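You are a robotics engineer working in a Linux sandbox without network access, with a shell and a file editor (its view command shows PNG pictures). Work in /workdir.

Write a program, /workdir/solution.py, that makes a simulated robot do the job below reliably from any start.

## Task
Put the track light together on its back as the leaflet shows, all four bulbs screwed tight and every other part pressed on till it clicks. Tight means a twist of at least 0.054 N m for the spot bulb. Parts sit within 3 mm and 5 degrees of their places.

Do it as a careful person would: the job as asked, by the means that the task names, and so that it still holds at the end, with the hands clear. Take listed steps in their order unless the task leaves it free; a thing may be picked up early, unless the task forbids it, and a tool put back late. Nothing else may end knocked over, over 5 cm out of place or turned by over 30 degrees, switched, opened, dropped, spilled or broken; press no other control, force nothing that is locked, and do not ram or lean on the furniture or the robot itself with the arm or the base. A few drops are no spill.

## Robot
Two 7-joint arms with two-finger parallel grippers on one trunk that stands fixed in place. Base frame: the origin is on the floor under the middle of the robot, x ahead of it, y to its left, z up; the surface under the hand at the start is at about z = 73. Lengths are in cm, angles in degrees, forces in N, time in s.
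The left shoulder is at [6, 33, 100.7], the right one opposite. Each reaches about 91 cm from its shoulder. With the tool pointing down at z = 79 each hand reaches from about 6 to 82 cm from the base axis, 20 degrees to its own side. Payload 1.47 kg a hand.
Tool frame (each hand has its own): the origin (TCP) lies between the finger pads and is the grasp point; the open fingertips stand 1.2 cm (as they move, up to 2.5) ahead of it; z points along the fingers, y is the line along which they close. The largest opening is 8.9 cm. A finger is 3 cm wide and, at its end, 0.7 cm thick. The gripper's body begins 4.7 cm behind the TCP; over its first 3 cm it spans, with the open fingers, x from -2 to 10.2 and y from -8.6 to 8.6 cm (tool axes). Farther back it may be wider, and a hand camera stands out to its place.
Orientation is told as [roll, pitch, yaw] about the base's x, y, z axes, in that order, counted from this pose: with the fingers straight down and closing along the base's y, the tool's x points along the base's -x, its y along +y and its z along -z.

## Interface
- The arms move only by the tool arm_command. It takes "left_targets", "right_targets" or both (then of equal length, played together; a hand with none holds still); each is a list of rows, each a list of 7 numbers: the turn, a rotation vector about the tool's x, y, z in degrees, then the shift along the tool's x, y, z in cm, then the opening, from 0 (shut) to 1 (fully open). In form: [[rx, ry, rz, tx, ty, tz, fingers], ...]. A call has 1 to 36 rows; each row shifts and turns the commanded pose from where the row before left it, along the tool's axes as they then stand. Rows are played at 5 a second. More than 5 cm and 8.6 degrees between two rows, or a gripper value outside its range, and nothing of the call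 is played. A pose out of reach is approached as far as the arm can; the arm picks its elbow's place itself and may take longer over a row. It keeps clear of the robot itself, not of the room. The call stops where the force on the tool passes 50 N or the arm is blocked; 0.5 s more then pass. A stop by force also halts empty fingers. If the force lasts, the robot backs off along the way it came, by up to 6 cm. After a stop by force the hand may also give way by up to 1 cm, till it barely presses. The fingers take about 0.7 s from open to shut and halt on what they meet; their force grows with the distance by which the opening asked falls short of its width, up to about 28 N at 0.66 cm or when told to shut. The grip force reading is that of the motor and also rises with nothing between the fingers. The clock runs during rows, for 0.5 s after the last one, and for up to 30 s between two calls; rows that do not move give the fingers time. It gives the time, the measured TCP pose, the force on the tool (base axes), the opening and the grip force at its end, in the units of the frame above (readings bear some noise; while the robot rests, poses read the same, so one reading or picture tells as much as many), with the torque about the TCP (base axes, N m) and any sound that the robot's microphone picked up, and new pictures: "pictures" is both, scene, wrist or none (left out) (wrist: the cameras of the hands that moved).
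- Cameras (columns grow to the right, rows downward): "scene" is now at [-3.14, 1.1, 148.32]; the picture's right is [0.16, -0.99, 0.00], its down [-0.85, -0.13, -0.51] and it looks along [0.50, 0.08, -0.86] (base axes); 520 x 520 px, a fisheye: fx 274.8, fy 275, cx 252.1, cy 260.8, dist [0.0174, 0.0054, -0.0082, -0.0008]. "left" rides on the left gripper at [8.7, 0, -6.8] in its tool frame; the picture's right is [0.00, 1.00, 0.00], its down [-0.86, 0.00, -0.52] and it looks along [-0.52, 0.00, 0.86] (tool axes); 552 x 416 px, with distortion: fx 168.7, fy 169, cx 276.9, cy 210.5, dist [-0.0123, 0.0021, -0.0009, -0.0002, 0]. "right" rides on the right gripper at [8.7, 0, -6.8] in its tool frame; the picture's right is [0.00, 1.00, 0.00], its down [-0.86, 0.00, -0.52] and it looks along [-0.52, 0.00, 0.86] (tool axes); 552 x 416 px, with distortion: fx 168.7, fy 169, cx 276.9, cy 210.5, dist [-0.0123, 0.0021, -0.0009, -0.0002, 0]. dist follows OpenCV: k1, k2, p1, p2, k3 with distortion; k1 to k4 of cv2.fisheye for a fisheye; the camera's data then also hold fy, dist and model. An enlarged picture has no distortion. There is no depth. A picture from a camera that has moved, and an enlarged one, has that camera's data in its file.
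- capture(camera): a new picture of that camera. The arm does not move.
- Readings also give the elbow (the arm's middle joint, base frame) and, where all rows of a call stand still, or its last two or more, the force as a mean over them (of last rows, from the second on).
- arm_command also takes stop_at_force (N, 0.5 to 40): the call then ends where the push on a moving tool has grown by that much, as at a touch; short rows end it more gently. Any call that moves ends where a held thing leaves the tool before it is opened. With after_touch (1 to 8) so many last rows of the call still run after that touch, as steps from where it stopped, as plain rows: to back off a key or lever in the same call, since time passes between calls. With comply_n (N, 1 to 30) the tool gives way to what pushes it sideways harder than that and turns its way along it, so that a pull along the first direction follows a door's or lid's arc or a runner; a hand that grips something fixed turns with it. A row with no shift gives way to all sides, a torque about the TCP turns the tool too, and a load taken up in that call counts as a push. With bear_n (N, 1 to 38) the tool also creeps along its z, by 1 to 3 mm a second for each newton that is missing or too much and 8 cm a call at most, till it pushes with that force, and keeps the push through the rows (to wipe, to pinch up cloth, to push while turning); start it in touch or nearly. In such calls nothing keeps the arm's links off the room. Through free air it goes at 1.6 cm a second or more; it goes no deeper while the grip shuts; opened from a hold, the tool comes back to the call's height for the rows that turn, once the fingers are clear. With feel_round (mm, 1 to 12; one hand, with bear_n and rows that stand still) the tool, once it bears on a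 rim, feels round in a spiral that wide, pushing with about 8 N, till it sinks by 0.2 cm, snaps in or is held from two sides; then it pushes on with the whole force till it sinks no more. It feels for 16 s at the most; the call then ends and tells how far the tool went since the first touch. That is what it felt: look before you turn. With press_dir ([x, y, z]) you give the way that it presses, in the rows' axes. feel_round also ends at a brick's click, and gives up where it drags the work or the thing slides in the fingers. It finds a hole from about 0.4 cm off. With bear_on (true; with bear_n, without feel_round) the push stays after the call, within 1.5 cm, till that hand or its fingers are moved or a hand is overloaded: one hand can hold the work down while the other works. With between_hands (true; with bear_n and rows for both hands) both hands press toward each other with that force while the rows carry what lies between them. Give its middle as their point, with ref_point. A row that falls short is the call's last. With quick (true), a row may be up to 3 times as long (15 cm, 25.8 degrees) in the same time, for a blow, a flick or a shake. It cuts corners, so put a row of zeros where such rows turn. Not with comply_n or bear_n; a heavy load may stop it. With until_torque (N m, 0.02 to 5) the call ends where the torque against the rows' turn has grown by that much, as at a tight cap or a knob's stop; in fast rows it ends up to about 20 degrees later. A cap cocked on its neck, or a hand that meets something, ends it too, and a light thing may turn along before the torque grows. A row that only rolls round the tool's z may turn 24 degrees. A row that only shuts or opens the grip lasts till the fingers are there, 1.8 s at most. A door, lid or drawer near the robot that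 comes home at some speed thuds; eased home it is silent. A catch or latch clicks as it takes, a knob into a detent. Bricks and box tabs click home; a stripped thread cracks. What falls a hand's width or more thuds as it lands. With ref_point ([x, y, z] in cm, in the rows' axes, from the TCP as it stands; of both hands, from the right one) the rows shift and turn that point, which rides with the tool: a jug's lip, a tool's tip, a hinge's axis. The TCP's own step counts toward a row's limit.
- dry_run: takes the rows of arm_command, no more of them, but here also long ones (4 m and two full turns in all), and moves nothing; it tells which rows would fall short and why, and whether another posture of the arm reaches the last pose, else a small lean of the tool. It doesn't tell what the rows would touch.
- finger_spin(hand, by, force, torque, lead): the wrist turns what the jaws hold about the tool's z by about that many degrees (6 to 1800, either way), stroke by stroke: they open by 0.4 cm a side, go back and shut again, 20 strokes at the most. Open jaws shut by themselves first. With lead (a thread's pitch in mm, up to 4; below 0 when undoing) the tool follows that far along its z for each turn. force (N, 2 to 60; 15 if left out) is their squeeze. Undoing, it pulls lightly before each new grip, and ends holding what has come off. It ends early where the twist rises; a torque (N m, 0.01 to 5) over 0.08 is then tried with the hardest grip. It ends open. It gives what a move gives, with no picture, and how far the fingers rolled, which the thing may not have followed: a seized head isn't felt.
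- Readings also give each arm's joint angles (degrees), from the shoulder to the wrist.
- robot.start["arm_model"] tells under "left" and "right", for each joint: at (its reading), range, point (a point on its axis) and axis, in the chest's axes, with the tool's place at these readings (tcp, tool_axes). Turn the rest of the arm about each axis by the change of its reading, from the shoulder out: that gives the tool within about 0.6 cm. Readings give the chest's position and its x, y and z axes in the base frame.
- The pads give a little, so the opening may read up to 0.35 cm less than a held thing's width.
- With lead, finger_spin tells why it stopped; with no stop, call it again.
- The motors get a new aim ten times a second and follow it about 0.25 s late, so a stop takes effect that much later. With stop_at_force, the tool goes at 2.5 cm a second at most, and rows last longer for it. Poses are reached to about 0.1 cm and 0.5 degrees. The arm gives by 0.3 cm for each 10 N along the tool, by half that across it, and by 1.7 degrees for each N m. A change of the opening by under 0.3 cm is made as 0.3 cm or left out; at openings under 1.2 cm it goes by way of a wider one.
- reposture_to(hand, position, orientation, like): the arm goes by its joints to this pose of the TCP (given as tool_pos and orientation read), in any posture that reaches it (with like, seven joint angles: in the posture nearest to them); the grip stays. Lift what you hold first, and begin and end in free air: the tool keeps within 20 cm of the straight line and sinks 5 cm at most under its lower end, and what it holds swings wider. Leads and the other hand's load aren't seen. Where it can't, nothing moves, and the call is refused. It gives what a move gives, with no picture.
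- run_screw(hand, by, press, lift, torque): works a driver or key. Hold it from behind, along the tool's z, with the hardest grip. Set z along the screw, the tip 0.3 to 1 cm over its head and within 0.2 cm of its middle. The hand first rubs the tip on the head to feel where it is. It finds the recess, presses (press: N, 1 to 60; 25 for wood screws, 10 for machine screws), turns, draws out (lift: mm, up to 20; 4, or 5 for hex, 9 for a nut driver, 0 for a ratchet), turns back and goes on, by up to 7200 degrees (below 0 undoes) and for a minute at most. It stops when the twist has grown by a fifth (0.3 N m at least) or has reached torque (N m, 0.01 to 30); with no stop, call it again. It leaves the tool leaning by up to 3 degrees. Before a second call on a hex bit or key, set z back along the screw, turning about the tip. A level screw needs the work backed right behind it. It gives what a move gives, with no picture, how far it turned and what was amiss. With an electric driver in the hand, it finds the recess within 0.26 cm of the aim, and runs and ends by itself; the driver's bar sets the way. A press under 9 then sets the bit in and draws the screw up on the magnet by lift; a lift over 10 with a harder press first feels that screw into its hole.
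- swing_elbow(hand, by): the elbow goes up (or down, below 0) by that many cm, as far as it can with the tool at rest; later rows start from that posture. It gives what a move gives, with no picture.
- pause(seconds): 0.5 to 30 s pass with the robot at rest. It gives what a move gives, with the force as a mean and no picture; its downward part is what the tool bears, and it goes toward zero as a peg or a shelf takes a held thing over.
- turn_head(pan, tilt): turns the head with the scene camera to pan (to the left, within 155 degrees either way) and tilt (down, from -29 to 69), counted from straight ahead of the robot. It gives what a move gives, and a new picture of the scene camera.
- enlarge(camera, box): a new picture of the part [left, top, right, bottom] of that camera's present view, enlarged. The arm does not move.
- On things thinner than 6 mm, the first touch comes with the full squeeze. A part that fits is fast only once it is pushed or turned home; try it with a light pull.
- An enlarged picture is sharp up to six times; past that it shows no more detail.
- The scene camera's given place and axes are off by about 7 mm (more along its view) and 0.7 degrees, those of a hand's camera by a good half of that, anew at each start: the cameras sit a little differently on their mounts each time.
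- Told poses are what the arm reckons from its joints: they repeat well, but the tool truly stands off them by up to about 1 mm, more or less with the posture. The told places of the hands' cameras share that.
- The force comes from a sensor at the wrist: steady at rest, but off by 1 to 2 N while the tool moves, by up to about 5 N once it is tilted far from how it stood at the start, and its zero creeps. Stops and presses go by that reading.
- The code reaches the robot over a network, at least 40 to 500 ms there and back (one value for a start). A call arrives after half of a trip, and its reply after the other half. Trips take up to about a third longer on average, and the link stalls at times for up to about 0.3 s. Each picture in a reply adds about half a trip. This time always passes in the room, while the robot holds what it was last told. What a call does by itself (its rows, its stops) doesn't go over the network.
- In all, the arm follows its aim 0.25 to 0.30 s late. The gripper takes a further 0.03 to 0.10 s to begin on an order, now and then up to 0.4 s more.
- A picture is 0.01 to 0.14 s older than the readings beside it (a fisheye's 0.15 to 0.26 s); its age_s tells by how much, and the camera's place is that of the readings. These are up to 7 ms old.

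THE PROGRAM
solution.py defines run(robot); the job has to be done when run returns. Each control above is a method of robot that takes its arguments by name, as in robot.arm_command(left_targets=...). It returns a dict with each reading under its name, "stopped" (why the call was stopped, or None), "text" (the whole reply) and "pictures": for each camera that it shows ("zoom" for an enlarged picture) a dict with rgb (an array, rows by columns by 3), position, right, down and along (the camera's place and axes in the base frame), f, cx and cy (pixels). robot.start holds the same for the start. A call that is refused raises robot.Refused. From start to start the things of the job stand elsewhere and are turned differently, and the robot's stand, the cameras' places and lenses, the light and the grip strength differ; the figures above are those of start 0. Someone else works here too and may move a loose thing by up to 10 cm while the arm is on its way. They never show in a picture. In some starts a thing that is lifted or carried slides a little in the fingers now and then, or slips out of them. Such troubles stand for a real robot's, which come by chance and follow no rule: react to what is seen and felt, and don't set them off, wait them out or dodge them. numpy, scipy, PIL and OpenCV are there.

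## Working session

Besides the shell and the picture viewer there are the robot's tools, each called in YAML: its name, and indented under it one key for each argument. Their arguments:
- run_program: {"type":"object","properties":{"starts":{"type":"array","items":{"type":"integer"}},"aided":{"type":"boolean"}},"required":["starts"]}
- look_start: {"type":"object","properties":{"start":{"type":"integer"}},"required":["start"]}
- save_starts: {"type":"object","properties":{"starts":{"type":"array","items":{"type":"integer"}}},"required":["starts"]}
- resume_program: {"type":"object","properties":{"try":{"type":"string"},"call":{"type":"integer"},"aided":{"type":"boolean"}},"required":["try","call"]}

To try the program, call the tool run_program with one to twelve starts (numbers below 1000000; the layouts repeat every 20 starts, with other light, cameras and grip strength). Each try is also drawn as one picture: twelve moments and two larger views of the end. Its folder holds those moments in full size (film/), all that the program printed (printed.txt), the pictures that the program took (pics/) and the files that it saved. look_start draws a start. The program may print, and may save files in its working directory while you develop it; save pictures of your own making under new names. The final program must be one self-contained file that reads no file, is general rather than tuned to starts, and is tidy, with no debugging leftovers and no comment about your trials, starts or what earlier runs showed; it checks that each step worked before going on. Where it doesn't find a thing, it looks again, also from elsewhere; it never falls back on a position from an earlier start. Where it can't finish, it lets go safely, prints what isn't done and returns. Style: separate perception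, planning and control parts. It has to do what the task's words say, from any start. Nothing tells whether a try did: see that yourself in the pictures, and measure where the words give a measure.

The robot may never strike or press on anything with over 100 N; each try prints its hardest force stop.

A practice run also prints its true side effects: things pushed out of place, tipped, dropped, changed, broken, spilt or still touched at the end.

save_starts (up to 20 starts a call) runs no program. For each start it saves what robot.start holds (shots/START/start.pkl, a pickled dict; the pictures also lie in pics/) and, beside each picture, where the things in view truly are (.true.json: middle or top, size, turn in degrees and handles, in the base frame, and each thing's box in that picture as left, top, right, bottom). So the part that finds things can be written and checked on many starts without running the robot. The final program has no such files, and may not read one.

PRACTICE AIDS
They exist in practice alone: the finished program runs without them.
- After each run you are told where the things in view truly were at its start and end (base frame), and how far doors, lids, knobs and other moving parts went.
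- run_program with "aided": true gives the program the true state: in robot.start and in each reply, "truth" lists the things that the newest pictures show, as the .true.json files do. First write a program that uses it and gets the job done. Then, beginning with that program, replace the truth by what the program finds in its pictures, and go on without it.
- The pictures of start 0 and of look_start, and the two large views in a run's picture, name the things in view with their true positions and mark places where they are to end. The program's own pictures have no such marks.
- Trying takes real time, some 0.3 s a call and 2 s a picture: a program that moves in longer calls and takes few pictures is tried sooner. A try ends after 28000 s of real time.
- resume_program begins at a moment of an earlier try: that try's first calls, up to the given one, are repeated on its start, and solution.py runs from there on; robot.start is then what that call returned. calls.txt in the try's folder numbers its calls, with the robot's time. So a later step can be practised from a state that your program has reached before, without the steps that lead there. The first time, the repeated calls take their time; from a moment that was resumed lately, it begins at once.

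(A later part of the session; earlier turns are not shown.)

```bash
cd /workdir && cat src/c_view.py src/d_detect.py
```

```text
# ==================================================================================================
# Perception
# ==================================================================================================

GOOD_MATCH = 0.65       # share of an outline that leaves no doubt
NEAR_MATCH = 0.5        # share below which a fit from close by is rejected
FAR_MATCH = 0.35        # and one from afar


def told_place(picture):
    pose = shift(*picture["position"])
    pose[:3, :3] = Rotation.from_matrix(
        np.c_[picture["right"], picture["down"], picture["along"]]).as_matrix()
    return pose


def project(lens, camera, points):
    """The pixels of the points, for a picture's lens at the camera pose."""
    local = carry(inverse(camera), points)
    x, y = np.moveaxis(np.clip(local[..., :2] / np.maximum(local[..., 2:], 1e-3), -3, 3), -1, 0)
    k1, k2, p1, p2, k3 = lens.get("dist", np.zeros(5))
    r = x * x + y * y
    radial = 1 + r * (k1 + r * (k2 + r * k3))
    u = x * radial + 2 * p1 * x * y + p2 * (r + 2 * x * x)
    v = y * radial + 2 * p2 * x * y + p1 * (r + 2 * y * y)
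    return np.stack([lens["cx"] + lens["f"] * u, lens["cy"] + lens.get("fy", lens["f"]) * v], -1)


def sample(image, pixels):
    return cv2.remap(image, pixels.astype(np.float32), None, cv2.INTER_LINEAR,
                     borderMode=cv2.BORDER_REPLICATE)


def slopes_of(image):
    """The image's slopes along its columns' and its rows' numbers."""
    return [cv2.Sobel(image, -1, *order, scale=1 / 8) for order in ((1, 0), (0, 1))]


class View:
    """A hand camera's picture.

    `mount` is how the camera truly sits against its told place.  `blockers` are pairs of a shape
    and its pose that may hide what is looked for.
    """

    def __init__(self, picture, mount, blockers=()):
        self.picture = picture
        self.told = told_place(picture)
        self.pose = self.told @ mount
        self.blockers = list(blockers)
        self.image = cv2.GaussianBlur(picture["rgb"].astype(np.float32), (0, 0), 0.7)
        self.slopes = slopes_of(self.image)

    def project(self, points):
        return project(self.picture, self.pose, points)

    def frames(self, pixels):
        rows, columns = self.image.shape[:2]
        return ((pixels >= 3) & (pixels < [columns - 3, rows - 3])).all(axis=-1)

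    def sees(self, points):
        seen = self.frames(self.project(points))
        for shape, pose in self.blockers:
            back = inverse(pose)
            seen[seen] = ~shape.hides(carry(back, points[seen]), carry(back, self.pose[:3, 3]))
        return seen

    def outline(self, shape, pose):
        eye = carry(inverse(pose), self.pose[:3, 3])
        return shape.outline(eye, lambda points: self.sees(carry(pose, points)))

    def nearest_edges(self, points, tangents, reach):
        """Looks across each modelled edge, by `reach` cm, for the edge in the picture.

        Gives the offsets in cm, how clear each find is (0 to 1), the direction in which each
        offset is counted, and the pixels to a cm.
        """
        pixels = self.project(points)
        change = np.stack([self.project(points + 0.01 * axis) - pixels for axis in np.eye(3)], -1)
        along = unit(np.einsum("nij,nj->ni", change, tangents))
        across = along[:, ::-1] * [1, -1]
        gain = np.einsum("ni,nij->nj", across, change) / 0.01
        scale = np.maximum(np.linalg.norm(gain, axis=1), 1e-3)
        span = np.maximum(reach * scale, 1.5)
        steps = np.linspace(-1, 1, 2 * int(np.clip(1.5 * np.median(span), 4, 30)) + 1)
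        probes = pixels[:, None] + (span[:, None] * steps)[..., None] * across[:, None]
        slope = np.stack([sum(sample(s, probes + k * along[:, None]) for k in (-1.5, 0, 1.5))
                          for s in self.slopes], -1) / 3
        strength = np.linalg.norm(np.einsum("nsci,ni->nsc", slope, across), axis=-1)
        aslant = np.linalg.norm(np.einsum("nsci,ni->nsc", slope, along), axis=-1)
        before, middle, after = strength[:, :-2], strength[:, 1:-1], strength[:, 2:]
        peaks = (middle > before) & (middle >= after) & (aslant[:, 1:-1] < 0.45 * middle)
        clear = peaks * middle ** 2 / (middle ** 2 + 4.0 ** 2)
        best = np.argmax(clear * middle ** 0.25 * np.exp(-2 * steps[1:-1] ** 2), axis=1)
        pick = np.arange(len(points)), best
        bend = np.minimum(before[pick] - 2 * middle[pick] + after[pick], -1e-6)
        between = np.clip((before[pick] - after[pick]) / (2 * bend), -0.5, 0.5)
        offsets = (steps[1:-1][best] + between * (steps[1] - steps[0])) * span / scale
        return offsets, clear[pick], gain / scale[:, None], scale


@dataclass
class Fit:
    pose: np.ndarray
    match: float        # the share of the outline that is found in the pictures


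def fit_shape(shape, guess, views, slack, pivot=(0, 0, 0), start=np.zeros(6), reach=0.3):
    """Moves the shape from the guess till its outline lies on the edges in the views.

    Moves are six numbers: shifts along and turns about the shape's axes through the pivot.  `slack`
    is the size of move to expect, `start` the move from which the search sets out.
    """
    def moved(move):
        return guess @ shift(*pivot) @ shift(*move[:3]) @ turn(*move[3:]) @ inverse(shift(*pivot))

    stiffness = np.maximum(slack, 1e-4) ** -2.0
    move, match = np.array(start, float), 0.0
    for reach in np.r_[np.geomspace(reach, 0.07, 4), 0.07]:
        pose, found = moved(move), []
        for view in views:
            points, tangents, weight = view.outline(shape, pose)
            if len(points):
                offset, clear, way, scale = view.nearest_edges(
                    carry(pose, points), tangents @ pose[:3, :3].T, reach)
                way = way @ pose[:3, :3]
                found.append(np.c_[way, np.radians(np.cross(points - pivot, way)),
                                   offset, weight, clear, 1 / scale])
        if sum(map(len, found)) < 20:
            return Fit(guess, 0.0)
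        found = np.vstack(found)
        rows, (offsets, weights, clear, pixel) = found[:, :6], found[:, 6:].T
        step = np.zeros(6)
        for _ in range(6):
            misses = (offsets - rows @ step) / np.maximum(0.35 * reach, 0.7 * pixel)
            trust = weights * clear / (1 + misses ** 2) ** 2 / 0.08 ** 2
            step = np.linalg.solve(rows.T * trust @ rows + np.diag(stiffness),
                                   rows.T * trust @ offsets - move * stiffness)
        move += step
        misses = (offsets - rows @ step) / np.maximum(0.025, 0.7 * pixel)
        match = (weights * clear) @ np.exp(-misses ** 2 / 2) / weights.sum()
    return Fit(moved(move), float(match - 0.003 * stiffness @ move ** 2))


def best_of(fits):
    return max(fits, key=lambda fit: fit.match)


def first_good(fits):
    """The first fit that leaves no doubt, or else the best."""
    best = None
    for fit in fits:
        if best is None or fit.match > best.match:
            best = fit
        if best.match > GOOD_MATCH:
            break
    return best


class Plane:
    """The views laid flat onto a level plane, where the edges that lie at its height coincide."""

    def __init__(self, views, z, middle, half, grain):
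        self.grain = grain
        self.xs, self.ys = (np.arange(m - h, m + h, grain) for m, h in zip(middle, half))
        grid = np.stack(np.meshgrid(self.xs, self.ys, [z], indexing="ij"), -1)[:, :, 0]
        total, count = 0, 0
        for view in views:
            pixels = view.project(grid)
            dy, dx = slopes_of(sample(view.image, pixels))
            xx, xy, yy = (np.einsum("ijc,ijc->ij", *pair) for pair in ((dx, dx), (dx, dy), (dy, dy)))
            seen = view.frames(pixels)
            total += np.array([xx - yy, 2 * xy]) * seen / (xx + yy + 5.0 ** 2)
            count += seen
        self.directions = (total / np.maximum(count, 1)).astype(np.float32)

    def agreement(self, points, tangents):
        """How well a drawing's lines lie on the edges, with its middle at each cell."""
        cells = np.round(points[:, :2] / self.grain).astype(int)
        half = np.abs(cells).max(axis=0)
        angles = 2 * np.arctan2(tangents[:, 1], tangents[:, 0])
        score = 0
        for channel, wave in zip(self.directions, (np.cos, np.sin)):
            kernel = np.zeros(2 * half + 1, np.float32)
            np.add.at(kernel, tuple((cells + half).T), -wave(angles) / len(cells))
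            score += cv2.filter2D(channel, -1, kernel, borderType=cv2.BORDER_CONSTANT)
        return score

    def best_places(self, points, tangents, yaws, count, apart):
        """The best (x, y, yaw) for a drawing: a few rivals in each of `count` regions."""
        best = np.full(self.directions.shape[1:], -1, np.float32)
        best_yaw = np.zeros_like(best)
        for yaw in yaws:
            score = self.agreement(carry(turn(z=yaw), points), carry(turn(z=yaw), tangents))
            best_yaw[score > best] = yaw
            best = np.maximum(best, score)
        x, y = np.meshgrid(self.xs, self.ys, indexing="ij")
        regions = []
        for _ in range(count):
            cell = np.unravel_index(np.argmax(best), best.shape)
            distance = np.hypot(x - x[cell], y - y[cell])
            near, rivals = np.where(distance < apart, best, -1), []
            for _ in range(4):
                cell = np.unravel_index(np.argmax(near), near.shape)
                rivals.append((x[cell], y[cell], best_yaw[cell]))
                near[np.hypot(x - x[cell], y - y[cell]) < max(0.55, 2 * self.grain)] = -1
            regions.append(rivals)
            best[distance < apart] = -1
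        return regions


def find_upright(kind, views, z, middle, half, count=1, yaws=None, z_slack=0.15):
    """The likeliest upright parts of the kind with their foot at about z in an area, best first."""
    grain = 0.3 if kind is TRACK else np.clip(max(half) / 80, 0.06, 0.14)
    points, tangents, _ = kind.shape.outline(300 * UP, lambda p: abs(p[:, 2] - kind.face) < 0.3)
    level = np.abs(tangents[:, 2]) < 0.1
    if yaws is None:
        yaws = np.arange(0, max(kind.period, 1), np.degrees((0.8 if kind is TRACK else 0.4) / kind.radius))
    plane = Plane(views, z + kind.face, middle, np.add(half, kind.radius * (kind is not TRACK)), grain)
    slack = [0.4, 0.4, z_slack, 0, 0, 5 if kind.period else 0]
    fits = [first_good(fit_shape(kind.shape, upright(x, y, z, yaw), views, slack, reach=3 * grain)
                       for x, y, yaw in rivals)
            for rivals in plane.best_places(points[level], tangents[level], yaws, count,
                                            max(kind.size[1] / 2, 2))]
    return sorted(fits, key=lambda fit: -fit.match)


def refine_standing(kind, guess, view, pivot=None, tilt=0.0, z_slack=0.15):
    """Fits a part that is known to within a few millimetres, or failing that a centimetre."""
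    pivot = kind.face * UP if pivot is None else pivot
    yaw = 0.5 if kind is TRACK else 4 if kind.period else 0

    def fits(spread, starts):
        return [fit_shape(kind.shape, guess, [view], [spread, spread, z_slack, tilt, tilt, yaw],
                          pivot, (x, y, 0, 0, 0, 0)) for x, y in starts]

    fit = best_of(fits(0.3, [(0, 0)] + list(product((-0.15, 0.15), repeat=2))))
    if fit.match < GOOD_MATCH:
        fit = best_of([fit] + fits(1.0, product(np.linspace(-0.9, 0.9, 5), repeat=2)))
    return fit


def refine_in_depth(kind, guess, view):
    """Fits a part whose direction from the camera is known better than its distance."""
    ray = carry(guess, kind.face * UP) - view.pose[:3, 3]
    return best_of(fit_shape(kind.shape, shift(*share * ray) @ guess, [view], [1, 1, 1, 0, 0, 5],
                             kind.face * UP) for share in np.linspace(-0.16, 0.16, 9))


def refine_held(kind, guess, view):
    """Fits a part between the pads, where it can only slide and pitch."""
    pivot, yaw = (kind.tips + 1) * UP, 10 if kind is BULB else 1 if kind.period else 0
    fit = best_of(fit_shape(kind.shape, guess, [view], [0.07, 0.15, 0.4, 0.7, 1.5, yaw], pivot,
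                            (0, 0, z, 0, 0, 0), 0.2) for z in (0.2, 0, -0.2, -0.4))
    if fit.match < GOOD_MATCH:
        fit = best_of([fit] + [
            fit_shape(kind.shape, guess, [view], [1.0, 0.2, 1.5, 1.5, 12, yaw], pivot,
                      (x, 0, z, 0, pitch, 0), 0.4)
            for x, z, pitch in product((-0.5, 0, 0.5), (0, -0.5, -1.0, -1.5), (-12, 0, 12))])
    return fit


def solve_mount(sightings):
    """How a camera truly sits, from one fixed point as seen from several told places.

    Each sighting is the told place and the point in the camera's frame.  Gives the mount, the
    point's place and the largest miss, of which only a sixth counts along a line of sight.
    """
    def mount_of(values):
        return shift(*values[:3]) @ turn(*values[3:6])

    def misses(values):
        across, along = [], []
        for told, seen in sightings:
            miss = carry(inverse(told @ mount_of(values)), values[6:]) - seen
            along.append(miss @ unit(seen))
            across.append(miss - along[-1] * unit(seen))
        return np.array(across), np.array(along)

    def residuals(values):
        across, along = misses(values)
        return np.r_[across.ravel() / 0.015, along / 0.1, values[:6] / 0.7]

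    values = least_squares(residuals, np.r_[np.zeros(6), carry(*sightings[0])]).x
    across, along = misses(values)
    return mount_of(values), values[6:], max(np.abs(across).max(), np.abs(along).max() / 6)
```

```bash
cd /workdir && cat src/e_planning.py src/f_control.py
```

```text
# ==================================================================================================
# Planning
# ==================================================================================================

DOWN = np.diag([-1.0, 1.0, -1.0, 1.0])      # the tool's axes with the fingers straight down
FULL_OPENING = 8.89
PALM = 4.7                                  # from the TCP back to the gripper's body
PLAY = 1.6                                  # by how much the open fingers are wider than a part


def tips_ahead(opening):
    """How far the fingertips stand ahead of the TCP; they swing out as the fingers shut."""
    return np.sqrt(5.5 ** 2 - (3.55 - (FULL_OPENING - opening) / 2) ** 2) - 3.0


def gripper_shape(opening):
    tips = tips_ahead(opening)
    return Shape([Block(4.2, 12, -9, -PALM, spacing=9)]
                 + [Block(3, 1.4, -PALM, tips, y=side * (opening / 2 + 0.72), spacing=9)
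                    for side in (-1, 1)])


def pointing_down(x, y, z, yaw):
    return upright(x, y, z, yaw) @ DOWN


def at_height(pose, z):
    return shift(z=z - pose[2, 3]) @ pose


def reach_left(side, tool):
    """By how many cm the arm on that side (1 left, -1 right) could reach past the tool pose."""
    flange = carry(tool, [0, 0, -24.7]) - [6, 33 * side, 100.7]
    along = flange @ tool[:3, 2]
    across = np.linalg.norm(flange - along * tool[:3, 2])
    return 64.8 - np.hypot(along, across - 7.6)


@dataclass(eq=False)
class Part:
    kind: Kind
    pose: np.ndarray
    place: float = None         # where along the track it is fast, once it is

    @property
    def corners(self):
        length, width, height = self.kind.size
        return carry(self.pose, list(product((-length / 2, length / 2), (-width / 2, width / 2),
                                             (0, height))))

    @property
    def top(self):
        return self.corners[:, 2].max()

    def distance(self, points):
        """How far the points lie outside of its footprint."""
        local = carry(turn(z=-yaw_of(self.pose)), points - self.pose[:3, 3])[..., :2]
        if self.kind.round:
            return np.linalg.norm(local, axis=-1) - self.kind.radius
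        out = np.abs(local) - np.array(self.kind.size[:2]) / 2
        return np.linalg.norm(np.maximum(out, 0), axis=-1) + np.minimum(out.max(axis=-1), 0)


@dataclass
class Scene:
    """What is known of the work: the mat's height, the track, and the parts."""
    mat: float = None
    track: Part = None
    parts: list = field(default_factory=list)

    def things(self, but=None):
        return [thing for thing in [self.track] + self.parts if thing not in (None, but)]

    def loose(self, kind):
        return [part for part in self.parts if part.kind is kind and part.place is None]

    def fitted(self, kind, place):
        if kind is TRACK:
            return self.track
        return next((p for p in self.parts if p.kind is kind and p.place == place), None)

    def missing(self, kind):
        return len(kind.places) - sum(part.kind is kind for part in self.parts)

    def taken(self, part):
        """Whether something else is known to stand where the part seems to."""
        room = min(part.kind.size[:2]) / 2 - 0.5
        return any(thing.distance(part.pose[:3, 3]) < room for thing in self.things(part))

    def blockers(self, point, but=None):
        return [(thing.kind.shape, thing.pose) for thing in self.parts
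                if thing is not but and thing.distance(point) < 8]

    def home(self, kind, place):
        """The pose of a part that is home at the place, going by the part that takes it."""
        base = self.fitted(GOES_ON[kind], place)
        x, y, z = carry(base.pose, [place if base is self.track else 0, 0, 0])
        return upright(x, y, z + kind.rise - base.kind.rise, yaw_of(self.track.pose))

    def travel_height(self, start, end, below, but=None):
        """The TCP's height for going from start to end, with fingers or load `below` under it."""
        line = np.linspace(start[:3, 3], end[:3, 3], 40)
        height = self.mat + 4.5 + below
        for thing in self.things(but):
            # A loose part may have been shifted since it was last seen.
            distance = thing.distance(line).min() - 10 * (thing.place is None and thing is not self.track)
            if distance < 6:
                height = max(height, thing.top + 1.5 + below)
            elif distance < 13:
                height = max(height, thing.top + 1.5 - PALM)
        return height


def working_yaw(side, yaw):
    """Of the two tool yaws that close across something, the one with the camera toward the middle."""
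    return 90 * side + wrap(yaw - 90 * side, 180)


def finger_room(scene, part, tool, opening):
    """How far the open fingers at the tool pose stay from all other things."""
    outside = opening / 2 + 0.9
    points = carry(tool, [(x, side * (outside + flare), tips_ahead(opening) - up)
                          for x, side in product((-1.5, 0, 1.5), (-1, 1))
                          for up, flare in ((0, -0.8), (0, 0), (2, 0.6), (4, 1.8))])
    return min(np.maximum(thing.distance(points), points[:, 2] - thing.top).min()
               for thing in scene.things(part))


def plan_grip(scene, side, part):
    """The tool pose in which to take a standing part."""
    kind, (x, y, z) = part.kind, part.pose[:3, 3]
    z += kind.tips + tips_ahead(kind.size[1])
    if not kind.round:
        return pointing_down(x, y, z, working_yaw(side, yaw_of(part.pose)))
    yaw = working_yaw(side, yaw_of(scene.track.pose))
    grips = [pointing_down(x, y, z, yaw - side * extra) for extra in (0, 20, -20, 40, -40, 65, 90)]
    return max(grips, key=lambda grip: min(finger_room(scene, part, grip, kind.size[1] + PLAY), 0.5))


def plan_next(scene, kind, places, last_side):
    """The (side, part, place) to do next: an arm reaches both, outer places first, short ways."""
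    options = []
    for side, part, place in product((1, -1), scene.loose(kind), places):
        home = scene.home(kind, place)
        tools = [pointing_down(*pose[:3, 3] + (kind.tips + 6) * UP, 0) for pose in (part.pose, home)]
        spare = min(reach_left(side, tool) for tool in tools)
        if spare > 0:
            cost = (gap(part.pose, home) - 2 * abs(place) - 0.5 * side * home[1, 3]
                    - min(spare, 8) + 60 * (side != last_side)
                    + 100 * (side * home[1, 3] < -6))
            options.append((cost, side, part, place))
    return min(options, key=lambda option: option[0])[1:] if options else None


def parking_pose(side):
    return pointing_down(43, 30 * side, 105, 90 * side)


def survey_poses(side):
    return [pointing_down(57, y * side, 102, 90 * side) for y in (18, 36)]


def calibration_poses(side, point):
    """Tool poses that see the point from far and near, and turned about each axis."""
    poses = []
    for yaw, roll, pitch, seen_at in ((0, 0, 0, (3, 0, 19)), (0, 0, 0, (7, 0, 8)),
                                      (0, 20, 0, (2, 0, 10)), (70, 0, 0, (2, 0, 8)),
                                      (0, -20, 0, (2, 0, 10)), (-50, 0, 0, (2, 0, 8)),
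                                      (0, 0, 20, (2, 0, 10)), (0, 0, -20, (2, 0, 10))):
        poses.append(pointing_down(*point, side * (90 + yaw)) @ turn(roll, pitch)
                     @ inverse(shift(*seen_at)))
    return poses


# ==================================================================================================
# Control
# ==================================================================================================

class Trouble(Exception):
    """A step didn't work out; the part is looked for anew and tried again."""


class Arm:
    """One arm with its gripper and camera.  `aim` is where its tool rests when nothing pushes it."""
    POSTURE = [11, -5, 0, 110, 0, 75, -79]      # elbow up and in the shoulder's plane
    MOST_ROWS = 36

    def __init__(self, robot, name):
        self.robot, self.name = robot, name
        self.side = 1 if name == "left" else -1
        self.reply = robot.start
        self.aim = self.pose
        self.opening = FULL_OPENING     # as asked; 0 while a part is held
        self.clicked = False
        self.lens = robot.start["pictures"][name]
        self.camera_places = []         # the camera's told place in the tool's frame, view by view
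        self.mount = np.eye(4)

    # Readings

    def read(self, what):
        return np.array(self.reply[f"{self.name}_{what}"], float)

    @property
    def pose(self):
        pose = shift(*self.read("tool_pos"))
        pose[:3, :3] = Rotation.from_euler("xyz", self.read("orientation"), degrees=True).as_matrix()
        return pose @ DOWN

    @property
    def width(self):
        return float(self.read("gripper_width"))

    @property
    def camera_in_tool(self):
        return np.mean(self.camera_places, axis=0)

    def call(self, control, **arguments):
        """Runs one of the robot's controls, and tells why it was stopped."""
        try:
            self.reply = control(**arguments)
        except self.robot.Refused as refusal:
            raise Trouble(f"the robot refused: {refusal}") from refusal
        self.aim = self.pose
        self.clicked |= any(line.startswith("heard") and ("snap" in line or "click" in line)
                            for line in self.reply["text"].splitlines())
        return self.reply["stopped"] or ""

    def view(self, box, blockers=()):
        picture = self.robot.enlarge(camera=self.name, box=[int(v) for v in box])["pictures"]["zoom"]
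        view = View(picture, self.mount, blockers)
        self.camera_places.append(inverse(self.pose) @ view.told)
        view.blockers.append((gripper_shape(self.width), self.tool_in(view)))
        return view

    def view_of(self, points, margin, blockers=()):
        """An enlarged view that holds the points, with a margin in cm round them."""
        around = np.asarray(points)[:, None] + margin * np.vstack([np.eye(3), -np.eye(3)])
        pixels = project(self.lens, self.pose @ self.camera_in_tool @ self.mount, around.reshape(-1, 3))
        whole = np.array(self.lens["rgb"].shape[1::-1]) - 1.0
        size = whole * np.clip((np.ptp(pixels, axis=0) / whole).max(), 1 / 6, 1)
        corner = np.clip((pixels.min(axis=0) + pixels.max(axis=0) - size) / 2, 0, whole - size)
        return self.view(np.r_[corner, corner + size], blockers)

    def tool_in(self, view):
        """The tool's pose when the view was taken."""
        return view.told @ inverse(self.camera_in_tool)

    # Rows

    def row(self, rotation=(0, 0, 0), step=(0, 0, 0), opening=None):
        share = np.clip((self.opening if opening is None else opening) / FULL_OPENING, 0, 1)
        return np.r_[rotation, step, share].tolist()

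    def rows_between(self, start, goal, step):
        """Rows along the straight line, half as long at both ends."""
        rotation = rotation_vector(inverse(start) @ goal)
        way = goal[:3, 3] - start[:3, 3]
        count = np.ceil(max(np.linalg.norm(way) / step, np.linalg.norm(rotation) / 8.4, 1e-3))
        shares = np.ones(1) if count == 1 else np.r_[0.5, np.ones(int(count) - 1), 0.5] / count
        rows = []
        for share in shares:
            rows.append(self.row(share * rotation, share * way @ start[:3, :3]))
            start = start @ turn(*share * rotation)
        return rows

    def play(self, rows, **options):
        """Plays the rows, and tells why they were stopped."""
        for first in range(0, len(rows), self.MOST_ROWS):
            stopped = self.call(self.robot.arm_command, **options,
                                **{f"{self.name}_targets": rows[first:first + self.MOST_ROWS]})
            if "left the tool" in stopped and self.opening == 0:
                raise Trouble("it slipped out of the fingers")
            if stopped:
                return stopped
        return ""

    # Free moves

    def move(self, *goals, step=4.5, rest=2, guarded=False):
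        """Goes through the poses in straight lines, and comes to rest at the last."""
        rows, start = [], self.aim
        for goal in goals:
            if goal is goals[-1] or not np.allclose(start, goal, atol=0.05):
                rows += [self.row()] * bool(rows) + self.rows_between(start, goal, step)
                start = goal
        stopped = self.play(rows + [self.row()] * rest, **{"stop_at_force": 10} if guarded else {})
        if "left the tool" in stopped:      # the open fingers have only come off something
            self.move(goals[-1], step=step, rest=rest, guarded=guarded)
        elif stopped:
            raise Trouble(stopped)

    def settle_onto(self, goal):
        """Comes down onto the goal in three guarded moves that take out the level error."""
        self.move(shift(z=1.0) @ goal, step=2.0, guarded=True)
        for over, gain in (0.5, 0.9), (0.0, 0.5):
            error = goal[:3, 3] + over * UP - self.aim[:3, 3]
            self.move(shift(*error * [gain, gain, 1]) @ self.aim, guarded=True)
        if gap(self.pose, goal) > 0.4:
            raise Trouble("the arm doesn't get there")

    def reposture(self, goal):
        angles = Rotation.from_matrix((goal @ DOWN)[:3, :3]).as_euler("xyz", degrees=True)
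        self.call(self.robot.reposture_to, hand=self.name, position=goal[:3, 3].tolist(),
                  orientation=angles.tolist(), like=self.POSTURE)

    # Fingers

    def open(self, opening):
        self.opening = min(opening, FULL_OPENING)
        self.play([self.row()] * 3)

    def shut_on(self, width):
        """Shuts slowly, so that the part is centred before it is squeezed."""
        rows = [self.row(opening=width + extra) for extra in np.arange(1.0, -0.8, -0.35)]
        self.play(rows + [self.row(opening=0)] * 2)
        self.opening = 0

    # Moves in touch

    @property
    def down(self):
        """Straight down, in the tool's axes."""
        return -self.aim[2, :3]

    def lower(self, distance, force, step):
        """Goes straight down till something resists, and tells whether something did."""
        count = max(1, int(np.ceil(distance / step)))
        rows = [self.row(step=self.down * distance / count)] * count
        return bool(self.play(rows + [self.row()], stop_at_force=force))

    def rub(self, radius, force):
        """Circles twice under a light push, so that the load slides off a bevel into its hole."""
        steps = np.arange(13)
        radii = radius * np.clip(np.minimum(steps / 3, (12 - steps) / 2), 0, 1)
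        path = radii[:, None] * np.c_[np.cos(steps * np.pi / 3), np.sin(steps * np.pi / 3), 0 * steps]
        rows = [self.row(step=step @ self.aim[:3, :3]) for step in np.diff(path, axis=0)]
        self.play([self.row()] * 2 + rows + [self.row()], bear_n=force, press_dir=self.down.tolist())

    def bear(self, force, rows):
        """Pushes straight down with that force, and gives way sideways."""
        self.play([self.row()] * rows, bear_n=force, comply_n=3, press_dir=self.down.tolist())

    def spin(self, degrees, torque, lead):
        """Turns what stands between the fingers, and tells whether the twist rose to the torque."""
        stopped = self.call(self.robot.finger_spin, hand=self.name, by=degrees, force=15,
                            torque=torque, lead=lead)
        self.opening = self.width
        return "rose" in stopped + self.reply["text"]
```

```bash
cd /workdir && cat src/g_job.py; cat dev/debug.py; cat dev/lib.py
```

```text
# ==================================================================================================
# The job
# ==================================================================================================

SURVEY_BOX = (96, 0, 456, 270)      # the part of a hand camera's view that is clear of the gripper
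WORK_AREA = (57, 0), (32, 56)       # middle and half size of what the two arms reach
TIGHT = 0.07                        # N m, with a margin over the twist that is asked for
THREAD_LEAD = 3.4                   # mm


def log(*a):
    pass


class Job:
    def __init__(self, robot):
        self.arms = {1: Arm(robot, "left"), -1: Arm(robot, "right")}
        self.arm = self.arms[1]         # the arm at work; the other one is parked
        self.scene = Scene()
        self.load = None                # the part in the fingers
        self.held = None                # its pose in the tool's frame
        self.origin = None              # where it was taken from

    # Getting about

    def below(self):
        """How far the fingers or their load reach under the TCP."""
        return tips_ahead(2) if self.load is None else self.held[2, 3]

    def travel(self, goal, stay_up=False):
        """Goes up, over everything on the way, and down to the goal."""
        arm = self.arm
        z = self.scene.travel_height(arm.aim, goal, self.below(), self.load)
        over_goal = at_height(goal, max(z, goal[2, 3]))
        arm.move(at_height(arm.aim, max(z, arm.aim[2, 3])), over_goal,
                 step=4.5 if self.load is None else 3.5, rest=1 if not stay_up else 2)
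        if not stay_up and z > goal[2, 3]:
            arm.move(goal, step=2.0, guarded=True)

    def park(self):
        arm = self.arm
        self.travel(parking_pose(arm.side))
        if abs(arm.read("joint angles")[2]) > 15:
            arm.reposture(parking_pose(arm.side))

    def use(self, side):
        if self.arm.side != side:
            self.park()
            self.arm = self.arms[side]

    # Looking

    def survey(self):
        """Calibrates both cameras, and finds the track and the parts."""
        for arm in self.arms[-1], self.arms[1]:
            arm.reposture(parking_pose(arm.side))
        views, heights = [], []
        for arm in self.arms[-1], self.arms[1]:
            self.arm, own = arm, []
            for pose in survey_poses(arm.side):
                arm.move(pose)
                own.append(arm.view(SURVEY_BOX))
            heights.append(self.calibrate(own))
            views += [View(view.picture, arm.mount, view.blockers) for view in own]
            arm.move(parking_pose(arm.side))
        self.scene.mat = float(np.mean(heights))
        track = find_upright(TRACK, views, self.scene.mat, *WORK_AREA)[0]
        log("track", track)
        if track.match < FAR_MATCH:
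            raise Trouble("the track wasn't found")
        self.scene.track = Part(TRACK, track.pose)
        self.add_parts(views, *WORK_AREA)

    def add_parts(self, views, middle, half):
        """Adds to the scene the missing parts that the views show, the plainest ones last."""
        for kind in HOLDER, SHADE, BULB, COVER, ADAPTER, CONNECTOR, STOP:
            if self.scene.missing(kind):
                for fit in find_upright(kind, views, self.scene.mat, middle, half, len(kind.places) + 3):
                    part = Part(kind, fit.pose)
                    if fit.match > FAR_MATCH and self.scene.missing(kind) and not self.scene.taken(part):
                        self.scene.parts.append(part)
                        log("found", kind.name, fit)

    def calibrate(self, views):
        """Finds how the camera sits by looking at one bulb from all round; gives the mat's height."""
        arm = self.arm
        bulb = best_of(find_upright(BULB, [view], z, (50, 26 * arm.side), (14, 14), z_slack=1.5)[0]
                       for view, z in product(views, (72, 73.5, 75, 76.5, 78)))
        log("calibration bulb", bulb)
        face = carry(bulb.pose, BULB.face * UP)
        sightings = []
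        for number in range(8):
            arm.move(calibration_poses(arm.side, face)[number])
            view = arm.view_of([face], 3.8)
            fit = best_of(find_upright(BULB, [view], face[2] - BULB.face + dz, face, (2, 2), z_slack=1.0)[0]
                          for dz in ((0, -1, 1) if number < 3 else (0,)))
            if fit.match > FAR_MATCH:
                sightings.append((view.told, carry(inverse(view.pose) @ fit.pose, BULB.face * UP)))
                arm.mount, face, miss = solve_mount(sightings)
            log("sighting", fit, face, miss)
        log("mount", arm.mount[:3, 3], rotation_vector(arm.mount))
        arm.move(at_height(arm.aim, face[2] + 16), rest=0)
        return face[2] - BULB.face

    def search(self, kind, near):
        """Looks for missing parts from above, round a place first and then all over the mat."""
        spots = [near[:3, 3]] + sorted(([57, y, 0] for y in (-30, -10, 10, 30)),
                                       key=lambda spot: abs(spot[1] - near[1, 3]))
        for x, y, _ in spots:
            self.use(self.arm.side if self.arm.side * y > -8 else -self.arm.side)
            side = self.arm.side
            self.travel(pointing_down(min(x, 62), y + 4 * side, self.scene.mat + 24, 90 * side))
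            self.add_parts([self.arm.view(SURVEY_BOX)], (x, y), (18, 18))
            if not self.scene.missing(kind):
                return

    def look_at(self, part, margin):
        return self.arm.view_of(part.corners, margin, self.scene.blockers(part.pose[:3, 3], part))

    def measure_load(self):
        """Sees anew how the part sits between the fingers."""
        arm, part = self.arm, self.load
        part.pose = arm.pose @ self.held
        view = arm.view_of(part.corners, 0.3)
        tool = arm.tool_in(view)
        fit = refine_held(part.kind, tool @ self.held, view)
        log("held", fit, "change", inverse(tool @ self.held) @ fit.pose)
        if fit.match < NEAR_MATCH:
            raise Trouble("it doesn't sit right in the fingers")
        self.held, part.pose = inverse(tool) @ fit.pose, fit.pose

    def measure_base(self, kind, place):
        """Sees anew where the part stands that takes this one."""
        base = self.scene.fitted(GOES_ON[kind], place)
        point = np.array([place if base.kind is TRACK else 0, 0, base.kind.face])
        view = self.arm.view_of([carry(base.pose, point)], 4.2, self.scene.blockers(carry(base.pose, point), base))
        fit = refine_standing(base.kind, base.pose, view, point)
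        log("base", base.kind.name, fit, "change", carry(fit.pose, point) - carry(base.pose, point))
        if fit.match < NEAR_MATCH:
            raise Trouble(f"the {base.kind.name} isn't seen where it should be")
        base.pose = fit.pose

    # Taking a part

    def take(self, part):
        arm, kind, scene = self.arm, part.kind, self.scene
        width = kind.size[1]
        arm.opening = width + PLAY
        for _ in range(3):
            grip = plan_grip(scene, arm.side, part)
            above = at_height(grip, part.top + 1.2 + tips_ahead(arm.opening))
            self.travel(above) if gap(arm.aim, above) > 1 else arm.move(above)
            fit = find_upright(kind, [self.look_at(part, 1.0)], scene.mat, part.pose[:2, 3], (2, 2))[0]
            log("above", fit)
            if fit.match < NEAR_MATCH:
                scene.parts.remove(part)
                raise Trouble("it isn't where it was")
            moved, part.pose = gap(fit.pose, part.pose), fit.pose
            if moved > 0.7:
                continue
            grip = plan_grip(scene, arm.side, part)
            arm.move(at_height(grip, above[2, 3]), rest=0)
            if arm.lower(arm.aim[2, 3] - grip[2, 3], 10, 0.5):
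                log("touched on the way down")
                arm.move(above)
                continue
            fit = refine_standing(kind, part.pose, self.look_at(part, 0.3))
            log("between", fit, "tool", arm.pose)
            if fit.match < NEAR_MATCH or gap(fit.pose, arm.pose) > 0.45:
                arm.move(above)
                continue
            part.pose = fit.pose
            arm.shut_on(width)
            log("shut", arm.width)
            if abs(arm.width - width) > 0.35:
                arm.open(width + PLAY)
                arm.move(above)
                continue
            self.load, self.held, self.origin = part, self.centred(part), part.pose
            return
        raise Trouble("it couldn't be gripped")

    def centred(self, part):
        """The part's pose in the tool's frame once the pads have centred and squared it."""
        held = inverse(self.arm.pose) @ part.pose
        held[1, 3] = 0
        if part.kind is not BULB:
            held = held @ turn(z=wrap(yaw_of(self.arm.pose) - yaw_of(part.pose), part.kind.period or 360))
        return held

    # Putting a part on

    def tool_for(self, home):
        """The tool pose that brings the load to its home, with the camera toward the middle."""
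        load_yaw = yaw_of(DOWN @ self.held)
        yaw = working_yaw(self.arm.side, yaw_of(home))
        spin = load_yaw if self.load.kind.round else load_yaw - wrap(load_yaw, 180)
        return upright(*home[:3, 3], yaw + spin) @ inverse(self.held)

    def line_up(self, place):
        """Carries the load to just over where it enters; gives its home."""
        arm, kind, scene = self.arm, self.load.kind, self.scene
        aside = shift(z=kind.entry + 3) @ self.tool_for(scene.home(kind, place)) @ shift(x=-3.5)
        self.travel(aside, stay_up=True)
        self.measure_load()
        self.measure_base(kind, place)
        home = scene.home(kind, place)
        tool = self.tool_for(home)
        arm.move(at_height(tool, arm.aim[2, 3]), step=2.5, rest=0)
        arm.settle_onto(shift(z=kind.entry + 0.3) @ tool)
        log("lined up", (self.load_pose() - home)[:3, 3])
        return home

    def load_pose(self):
        return self.arm.pose @ self.held

    def height_over(self, home):
        return self.load_pose()[2, 3] - home[2, 3]

    def insert(self, home):
        """Lowers the load into the part that takes it, and tells whether it went in."""
        arm, kind = self.arm, self.load.kind
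        off = lambda: (self.height_over(home), "off", (arm.pose @ self.held - home)[:2, 3], arm.clicked)
        if kind.entry < 3 or not arm.lower(self.height_over(home) - 1.5, 6, 0.45):
            arm.lower(self.height_over(home) + 0.3, 5, 0.22)
        log("touch", *off())
        for radius in 0.22, 0.32, 0.42:
            if self.height_over(home) > kind.catch:
                arm.rub(radius, 4)
                log("rubbed", radius, *off())
        if self.height_over(home) < kind.catch + 0.25:
            arm.bear(kind.push, 10 if kind.push > 10 else 5)
            log("press", *off())
        if self.height_over(home) < kind.catch:
            return True
        arm.bear(2, 8)
        return False

    def let_go(self):
        arm, part = self.arm, self.load
        part.pose = arm.pose @ self.held
        self.load = None
        arm.open(part.kind.size[1] + PLAY)

    def rise_over(self, part):
        arm = self.arm
        tool = pointing_down(*arm.aim[:2, 3], part.top + 2 + tips_ahead(arm.opening), yaw_of(arm.aim))
        arm.move(tool, step=2.5)

    def inspect(self, part, home):
        """Looks how the part sits, and gives its height over its home."""
        guess = upright(*home[:3, 3], yaw_of(part.pose))
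        view = self.look_at(part, 0.5)
        if part.kind is BULB:
            guess = find_upright(BULB, [view], home[2, 3], home[:2, 3], (1, 1), z_slack=0.5)[0].pose
        fit = refine_standing(part.kind, guess, view, tilt=1.0, z_slack=0.5)
        log("inspect", fit, "off", fit.pose[:3, 3] - home[:3, 3])
        part.pose = fit.pose
        return fit.pose[2, 3] - home[2, 3] if fit.match > NEAR_MATCH else np.inf

    def press_with_tips(self, part, force):
        arm, kind = self.arm, part.kind
        arm.opening = kind.press_span
        face = part.pose[2, 3] + kind.face + tips_ahead(kind.press_span)
        tool = pointing_down(*part.pose[:2, 3], face + 0.6, yaw_of(arm.aim))
        arm.move(at_height(tool, max(arm.aim[2, 3], tool[2, 3] + 1.0)), rest=1)
        arm.settle_onto(tool)
        arm.lower(1.5, 6, 0.25)
        log("tips touch", arm.pose[2, 3] - face)
        arm.bear(force, 10)
        log("tips pressed", arm.pose[2, 3] - face, arm.clicked)
        arm.move(shift(z=2.5) @ tool, step=1.0, rest=0)

    def press_home(self, home):
        arm, part = self.arm, self.load
        self.let_go()
        self.rise_over(part)
        over = self.inspect(part, home)
        for force in 26, 30, 34:
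            if arm.clicked:
                break
            self.press_with_tips(part, force)
            arm.opening = part.kind.size[1] + PLAY
            self.rise_over(part)
            over = self.inspect(part, home)
        return arm.clicked and abs(over) < 0.4

    def screw_home(self, home):
        arm, part = self.arm, self.load
        tight = arm.spin(1080, TIGHT, THREAD_LEAD)
        log("spun", self.height_over(home), tight, arm.pose, arm.reply["text"][-150:])
        self.let_go()
        self.rise_over(part)
        return tight and abs(self.inspect(part, home)) < 0.35

    def install(self, part, place):
        self.take(part)
        self.arm.clicked = False
        for _ in range(3):
            home = self.line_up(place)
            if self.insert(home):
                break
            print(part.kind.name, "didn't go in")
        else:
            raise Trouble("it doesn't go in")
        done = self.screw_home(home) if part.kind is BULB else self.press_home(home)
        part.place = place
        log("DONE" if done else "NOT FAST", part.kind.name, place)

    def set_down(self):
        """Stands what the fingers still hold where it was taken from."""
        arm, part = self.arm, self.load
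        tool = self.origin @ inverse(self.held)
        self.travel(shift(z=1.5) @ tool)
        arm.lower(2.0, 4, 0.3)
        self.let_go()
        self.rise_over(part)

    def recover(self):
        """Frees the hand after a trouble, and forgets where its load is."""
        arm, part = self.arm, self.load
        if part is not None:
            log("recover: width", arm.width, "tool", arm.pose)
            if abs(arm.width - part.kind.size[1]) < 0.35:
                try:
                    self.set_down()
                    return
                except Trouble as trouble:
                    print("set down:", trouble)
            arm.view((0, 0, 551, 415))
            self.scene.parts.remove(part)
            self.load = None
            arm.open(FULL_OPENING)

    def assemble(self, kind):
        scene, troubles = self.scene, 0
        while troubles < 4:
            places = [place for place in kind.places
                      if not scene.fitted(kind, place) and scene.fitted(GOES_ON[kind], place)]
            if not places:
                return
            if scene.missing(kind):
                self.search(kind, self.arm.aim)
            choice = plan_next(scene, kind, places, self.arm.side)
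            if choice is None:
                return
            side, part, place = choice
            log("=====", kind.name, part.pose, place, side)
            try:
                self.use(side)
                self.install(part, place)
            except Trouble as trouble:
                troubles += 1
                print(f"{kind.name}: {trouble}")
                self.recover()


def run(robot):
    job = Job(robot)
    job.survey()
    for kind in LEAFLET_ORDER:
        job.assemble(kind)
    job.park()
    for kind in LEAFLET_ORDER:
        count = sum(not job.scene.fitted(kind, place) for place in kind.places)
        if count:
            print(f"Not done: {count} x {kind.name}")


# ---- dev only ----
import time as _time, traceback as _tb, pickle as _pk
_S = dict(t=0, n=0, f=None, rec=[], last=None, ev=[])
def _fmt(v):
    if isinstance(v, Fit): return _fmt(v.pose) + ' m=%.2f' % v.match
    if isinstance(v, np.ndarray) and v.shape == (4, 4):
        r = rotation_vector(v @ DOWN if v[2, 2] < -0.5 else v)
        w = v @ DOWN if v[2, 2] < -0.5 else v
        return '<%.2f %.2f %.2f y%.1f t%.1f,%.1f>' % (*v[:3, 3], yaw_of(v), *np.degrees(np.arcsin(np.clip(w[:2, 2], -1, 1))))
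    if isinstance(v, np.ndarray): return '[' + ' '.join('%.2f' % x for x in v.ravel()) + ']'
    if isinstance(v, (float, np.floating)): return '%.2f' % v
    return str(v).replace('\n', ' | ')
def log(*a):
    _S['f'].write('%6.1f #%d ' % (_S['t'], _S['n']) + ' '.join(map(_fmt, a)) + '\n'); _S['f'].flush()
class _Proxy:
    def __init__(s, r): s.r = r; s.start = r.start; s.Refused = r.Refused
    def __getattr__(s, name):
        def call(**k):
            rep = getattr(s.r, name)(**k); _S['n'] += 1; _S['t'] = rep.get('t', _S['t'])
            for p in rep.get('pictures', {}).values(): p['n'] = _S['n']
            if name not in ('enlarge', 'capture', 'dry_run'):
                h = k.get('hand') or ('left' if 'left_targets' in k else 'right')
                extra = [l for l in rep['text'].split('\n') if not (l.startswith(('left_', 'right_', 't:', 'chest', 'head', 'stops so')) or 'joints allow' in l)]
                opts = {a: b for a, b in k.items() if 'targets' not in a and a not in ('hand', 'like', 'position', 'orientation')}
                log('   .', h[0], name[:4], len(k.get(h + '_targets', [])), opts or '', rep[h + '_tool_pos'], rep[h + '_orientation'], 'F', rep[h + '_force'], 'T', rep[h + '_wrist_torque'], 'w', rep[h + '_gripper_width'], 'q', [int(x) for x in rep[h + '_joint angles']], *extra)
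                for l in extra:
                    if ('left the tool' in l and k.get(h+'_targets',[[1]])[0][-1]==0) or 'blocked' in l or ('heard' in l and 'snap' not in l): _S['ev'].append('%.0f:%s' % (_S['t'], l[-60:] if 'heard' in l else l[14:55]))
            return rep
        return call
def _wrap(name):
    f = globals()[name]
    def g(kind, a, b, *r, **k):
        out = f(kind, a, b, *r, **k)
        vs = a if isinstance(a, list) else [b]
        _S['rec'].append(dict(fn=name, kind=kind.name, guess=None if isinstance(a, list) else a, args=(b,) + r if isinstance(a, list) else r, kw=k, views=[(v.picture.get('n'), inverse(v.told) @ v.pose, [p for s, p in v.blockers]) for v in vs], out=[(o.pose, o.match) for o in (out if isinstance(out, list) else [out])]))
        return out
    globals()[name] = g
for _n in ('find_upright', 'refine_standing', 'refine_held'): _wrap(_n)
_run = run
def run(robot):
    import builtins
    _S.update(t=0, n=0, f=open('log.txt', 'w'), rec=[], ev=[]); c = _time.process_time()
    def pr(*a): log('PRINT', *a); builtins.print('%.0f' % _S['t'], *a)
    globals()['print'] = pr
    try: _run(_Proxy(robot))
    except Exception: pr(_tb.format_exc()[-900:])
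    _pk.dump(_S['rec'], open('rec.pkl', 'wb'))
    builtins.print('cpu %.0f' % (_time.process_time() - c), _S['ev'])
import pickle,glob,sys,time
for f in sorted(glob.glob('/workdir/src/[a-e]_*.py')): exec(compile(open(f).read(),f,'exec'))
np.set_printoptions(precision=3,suppress=True,linewidth=170)
MOUNTS=pickle.load(open('/workdir/dev/mounts15.pkl','rb'))
def mnt(d): return shift(*d[:3])@turn(*d[3:])
def V15(s,name):
    p=pickle.load(open(f'/workdir/runs/015_start{s}/{name}.pkl','rb')); return View(p,mnt(MOUNTS[s,name[0]]))
def overlay(view,shape,pose,scale=1.0,im=None,col=None):
    if im is None: im=cv2.resize(view.picture['rgb'][:,:,::-1],None,fx=scale,fy=scale,interpolation=cv2.INTER_CUBIC).copy()
    P,T,W=view.outline(shape,pose)
    for (u,v),w in zip(view.project(carry(pose,P)),W):
        cv2.circle(im,(int(((u+.5)*scale-.5)*16),int(((v+.5)*scale-.5)*16)),14,col or ((0,255,0) if w>0.9 else (255,0,255)),-1,cv2.LINE_AA,4)
    return im
def crop(view,im,shape,pose,scale,size=400):
    P,T,W=view.outline(shape,pose); uv=view.project(carry(pose,P))*scale
    a=np.maximum(uv.min(0)-15,0).astype(int); b=(uv.max(0)+15).astype(int); c=im[a[1]:b[1],a[0]:b[0]]
    k=size/max(c.shape[:2]); return cv2.resize(c,None,fx=k,fy=k,interpolation=cv2.INTER_AREA)
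def tile(ims,cols,out):
    H=max(i.shape[0] for i in ims);W=max(i.shape[1] for i in ims); rows=(len(ims)+cols-1)//cols
    o=np.zeros((rows*H,cols*W,3),np.uint8)
    for k,i in enumerate(ims): o[k//cols*H:k//cols*H+i.shape[0],k%cols*W:k%cols*W+i.shape[1]]=i
    cv2.imwrite(out,o)
def desc(p): return np.r_[p[:3,3],yaw_of(p),tilt_of(p)]
import json
KINDS={k.name:k for k in (TRACK,)+LEAFLET_ORDER}
def loadpic(run,n):
    calls=[int(l.split()[0]) for l in open(f'/workdir/runs/{run}/calls.txt') if 'enlarge' in l]
    f=sorted(glob.glob(f'/workdir/runs/{run}/pics/*_zoom.json'),key=lambda f:int(f.split('/')[-1].split('_')[0]))[calls.index(n)]; p=json.load(open(f))
    p={k:(np.array(v) if isinstance(v,list) else v) for k,v in p.items()}; p['rgb']=cv2.imread(f[:-5]+'.png')[:,:,::-1].copy(); return p
def recs(run): return pickle.load(open(f'/workdir/runs/{run}/rec.pkl','rb'))
def recview(run,r,i=0,w=None):
    n,m,bl=r['views'][i]; k=KINDS[r['kind']]
    v=View(loadpic(run,n),m); v.tool=bl[-1]
    v.blockers=[(gripper_shape(w or (k.size[1]+(0 if r['fn']=='refine_held' else 1.6) if k is not TRACK else 3.3)),bl[-1])]
    return v
def showrecs(items,cols=3,out='/tmp/m.png',size=500):
    ims=[]
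    for run,n in items:
        r=max((r for r in recs(run) if r['views'][0][0]==n),key=lambda r:r['out'][0][1]); v=recview(run,r); k=KINDS[r['kind']]
        im=overlay(v,k.shape,r['out'][0][0],1.5); im=cv2.resize(im,(size,size*im.shape[0]//im.shape[1]),interpolation=cv2.INTER_AREA)
        cv2.putText(im,f'{run[-8:]} #{n} {r["fn"]} {r["out"][0][1]:.2f}',(5,15),0,0.5,(0,255,255),1); ims.append(im)
    tile(ims,cols,out)
```

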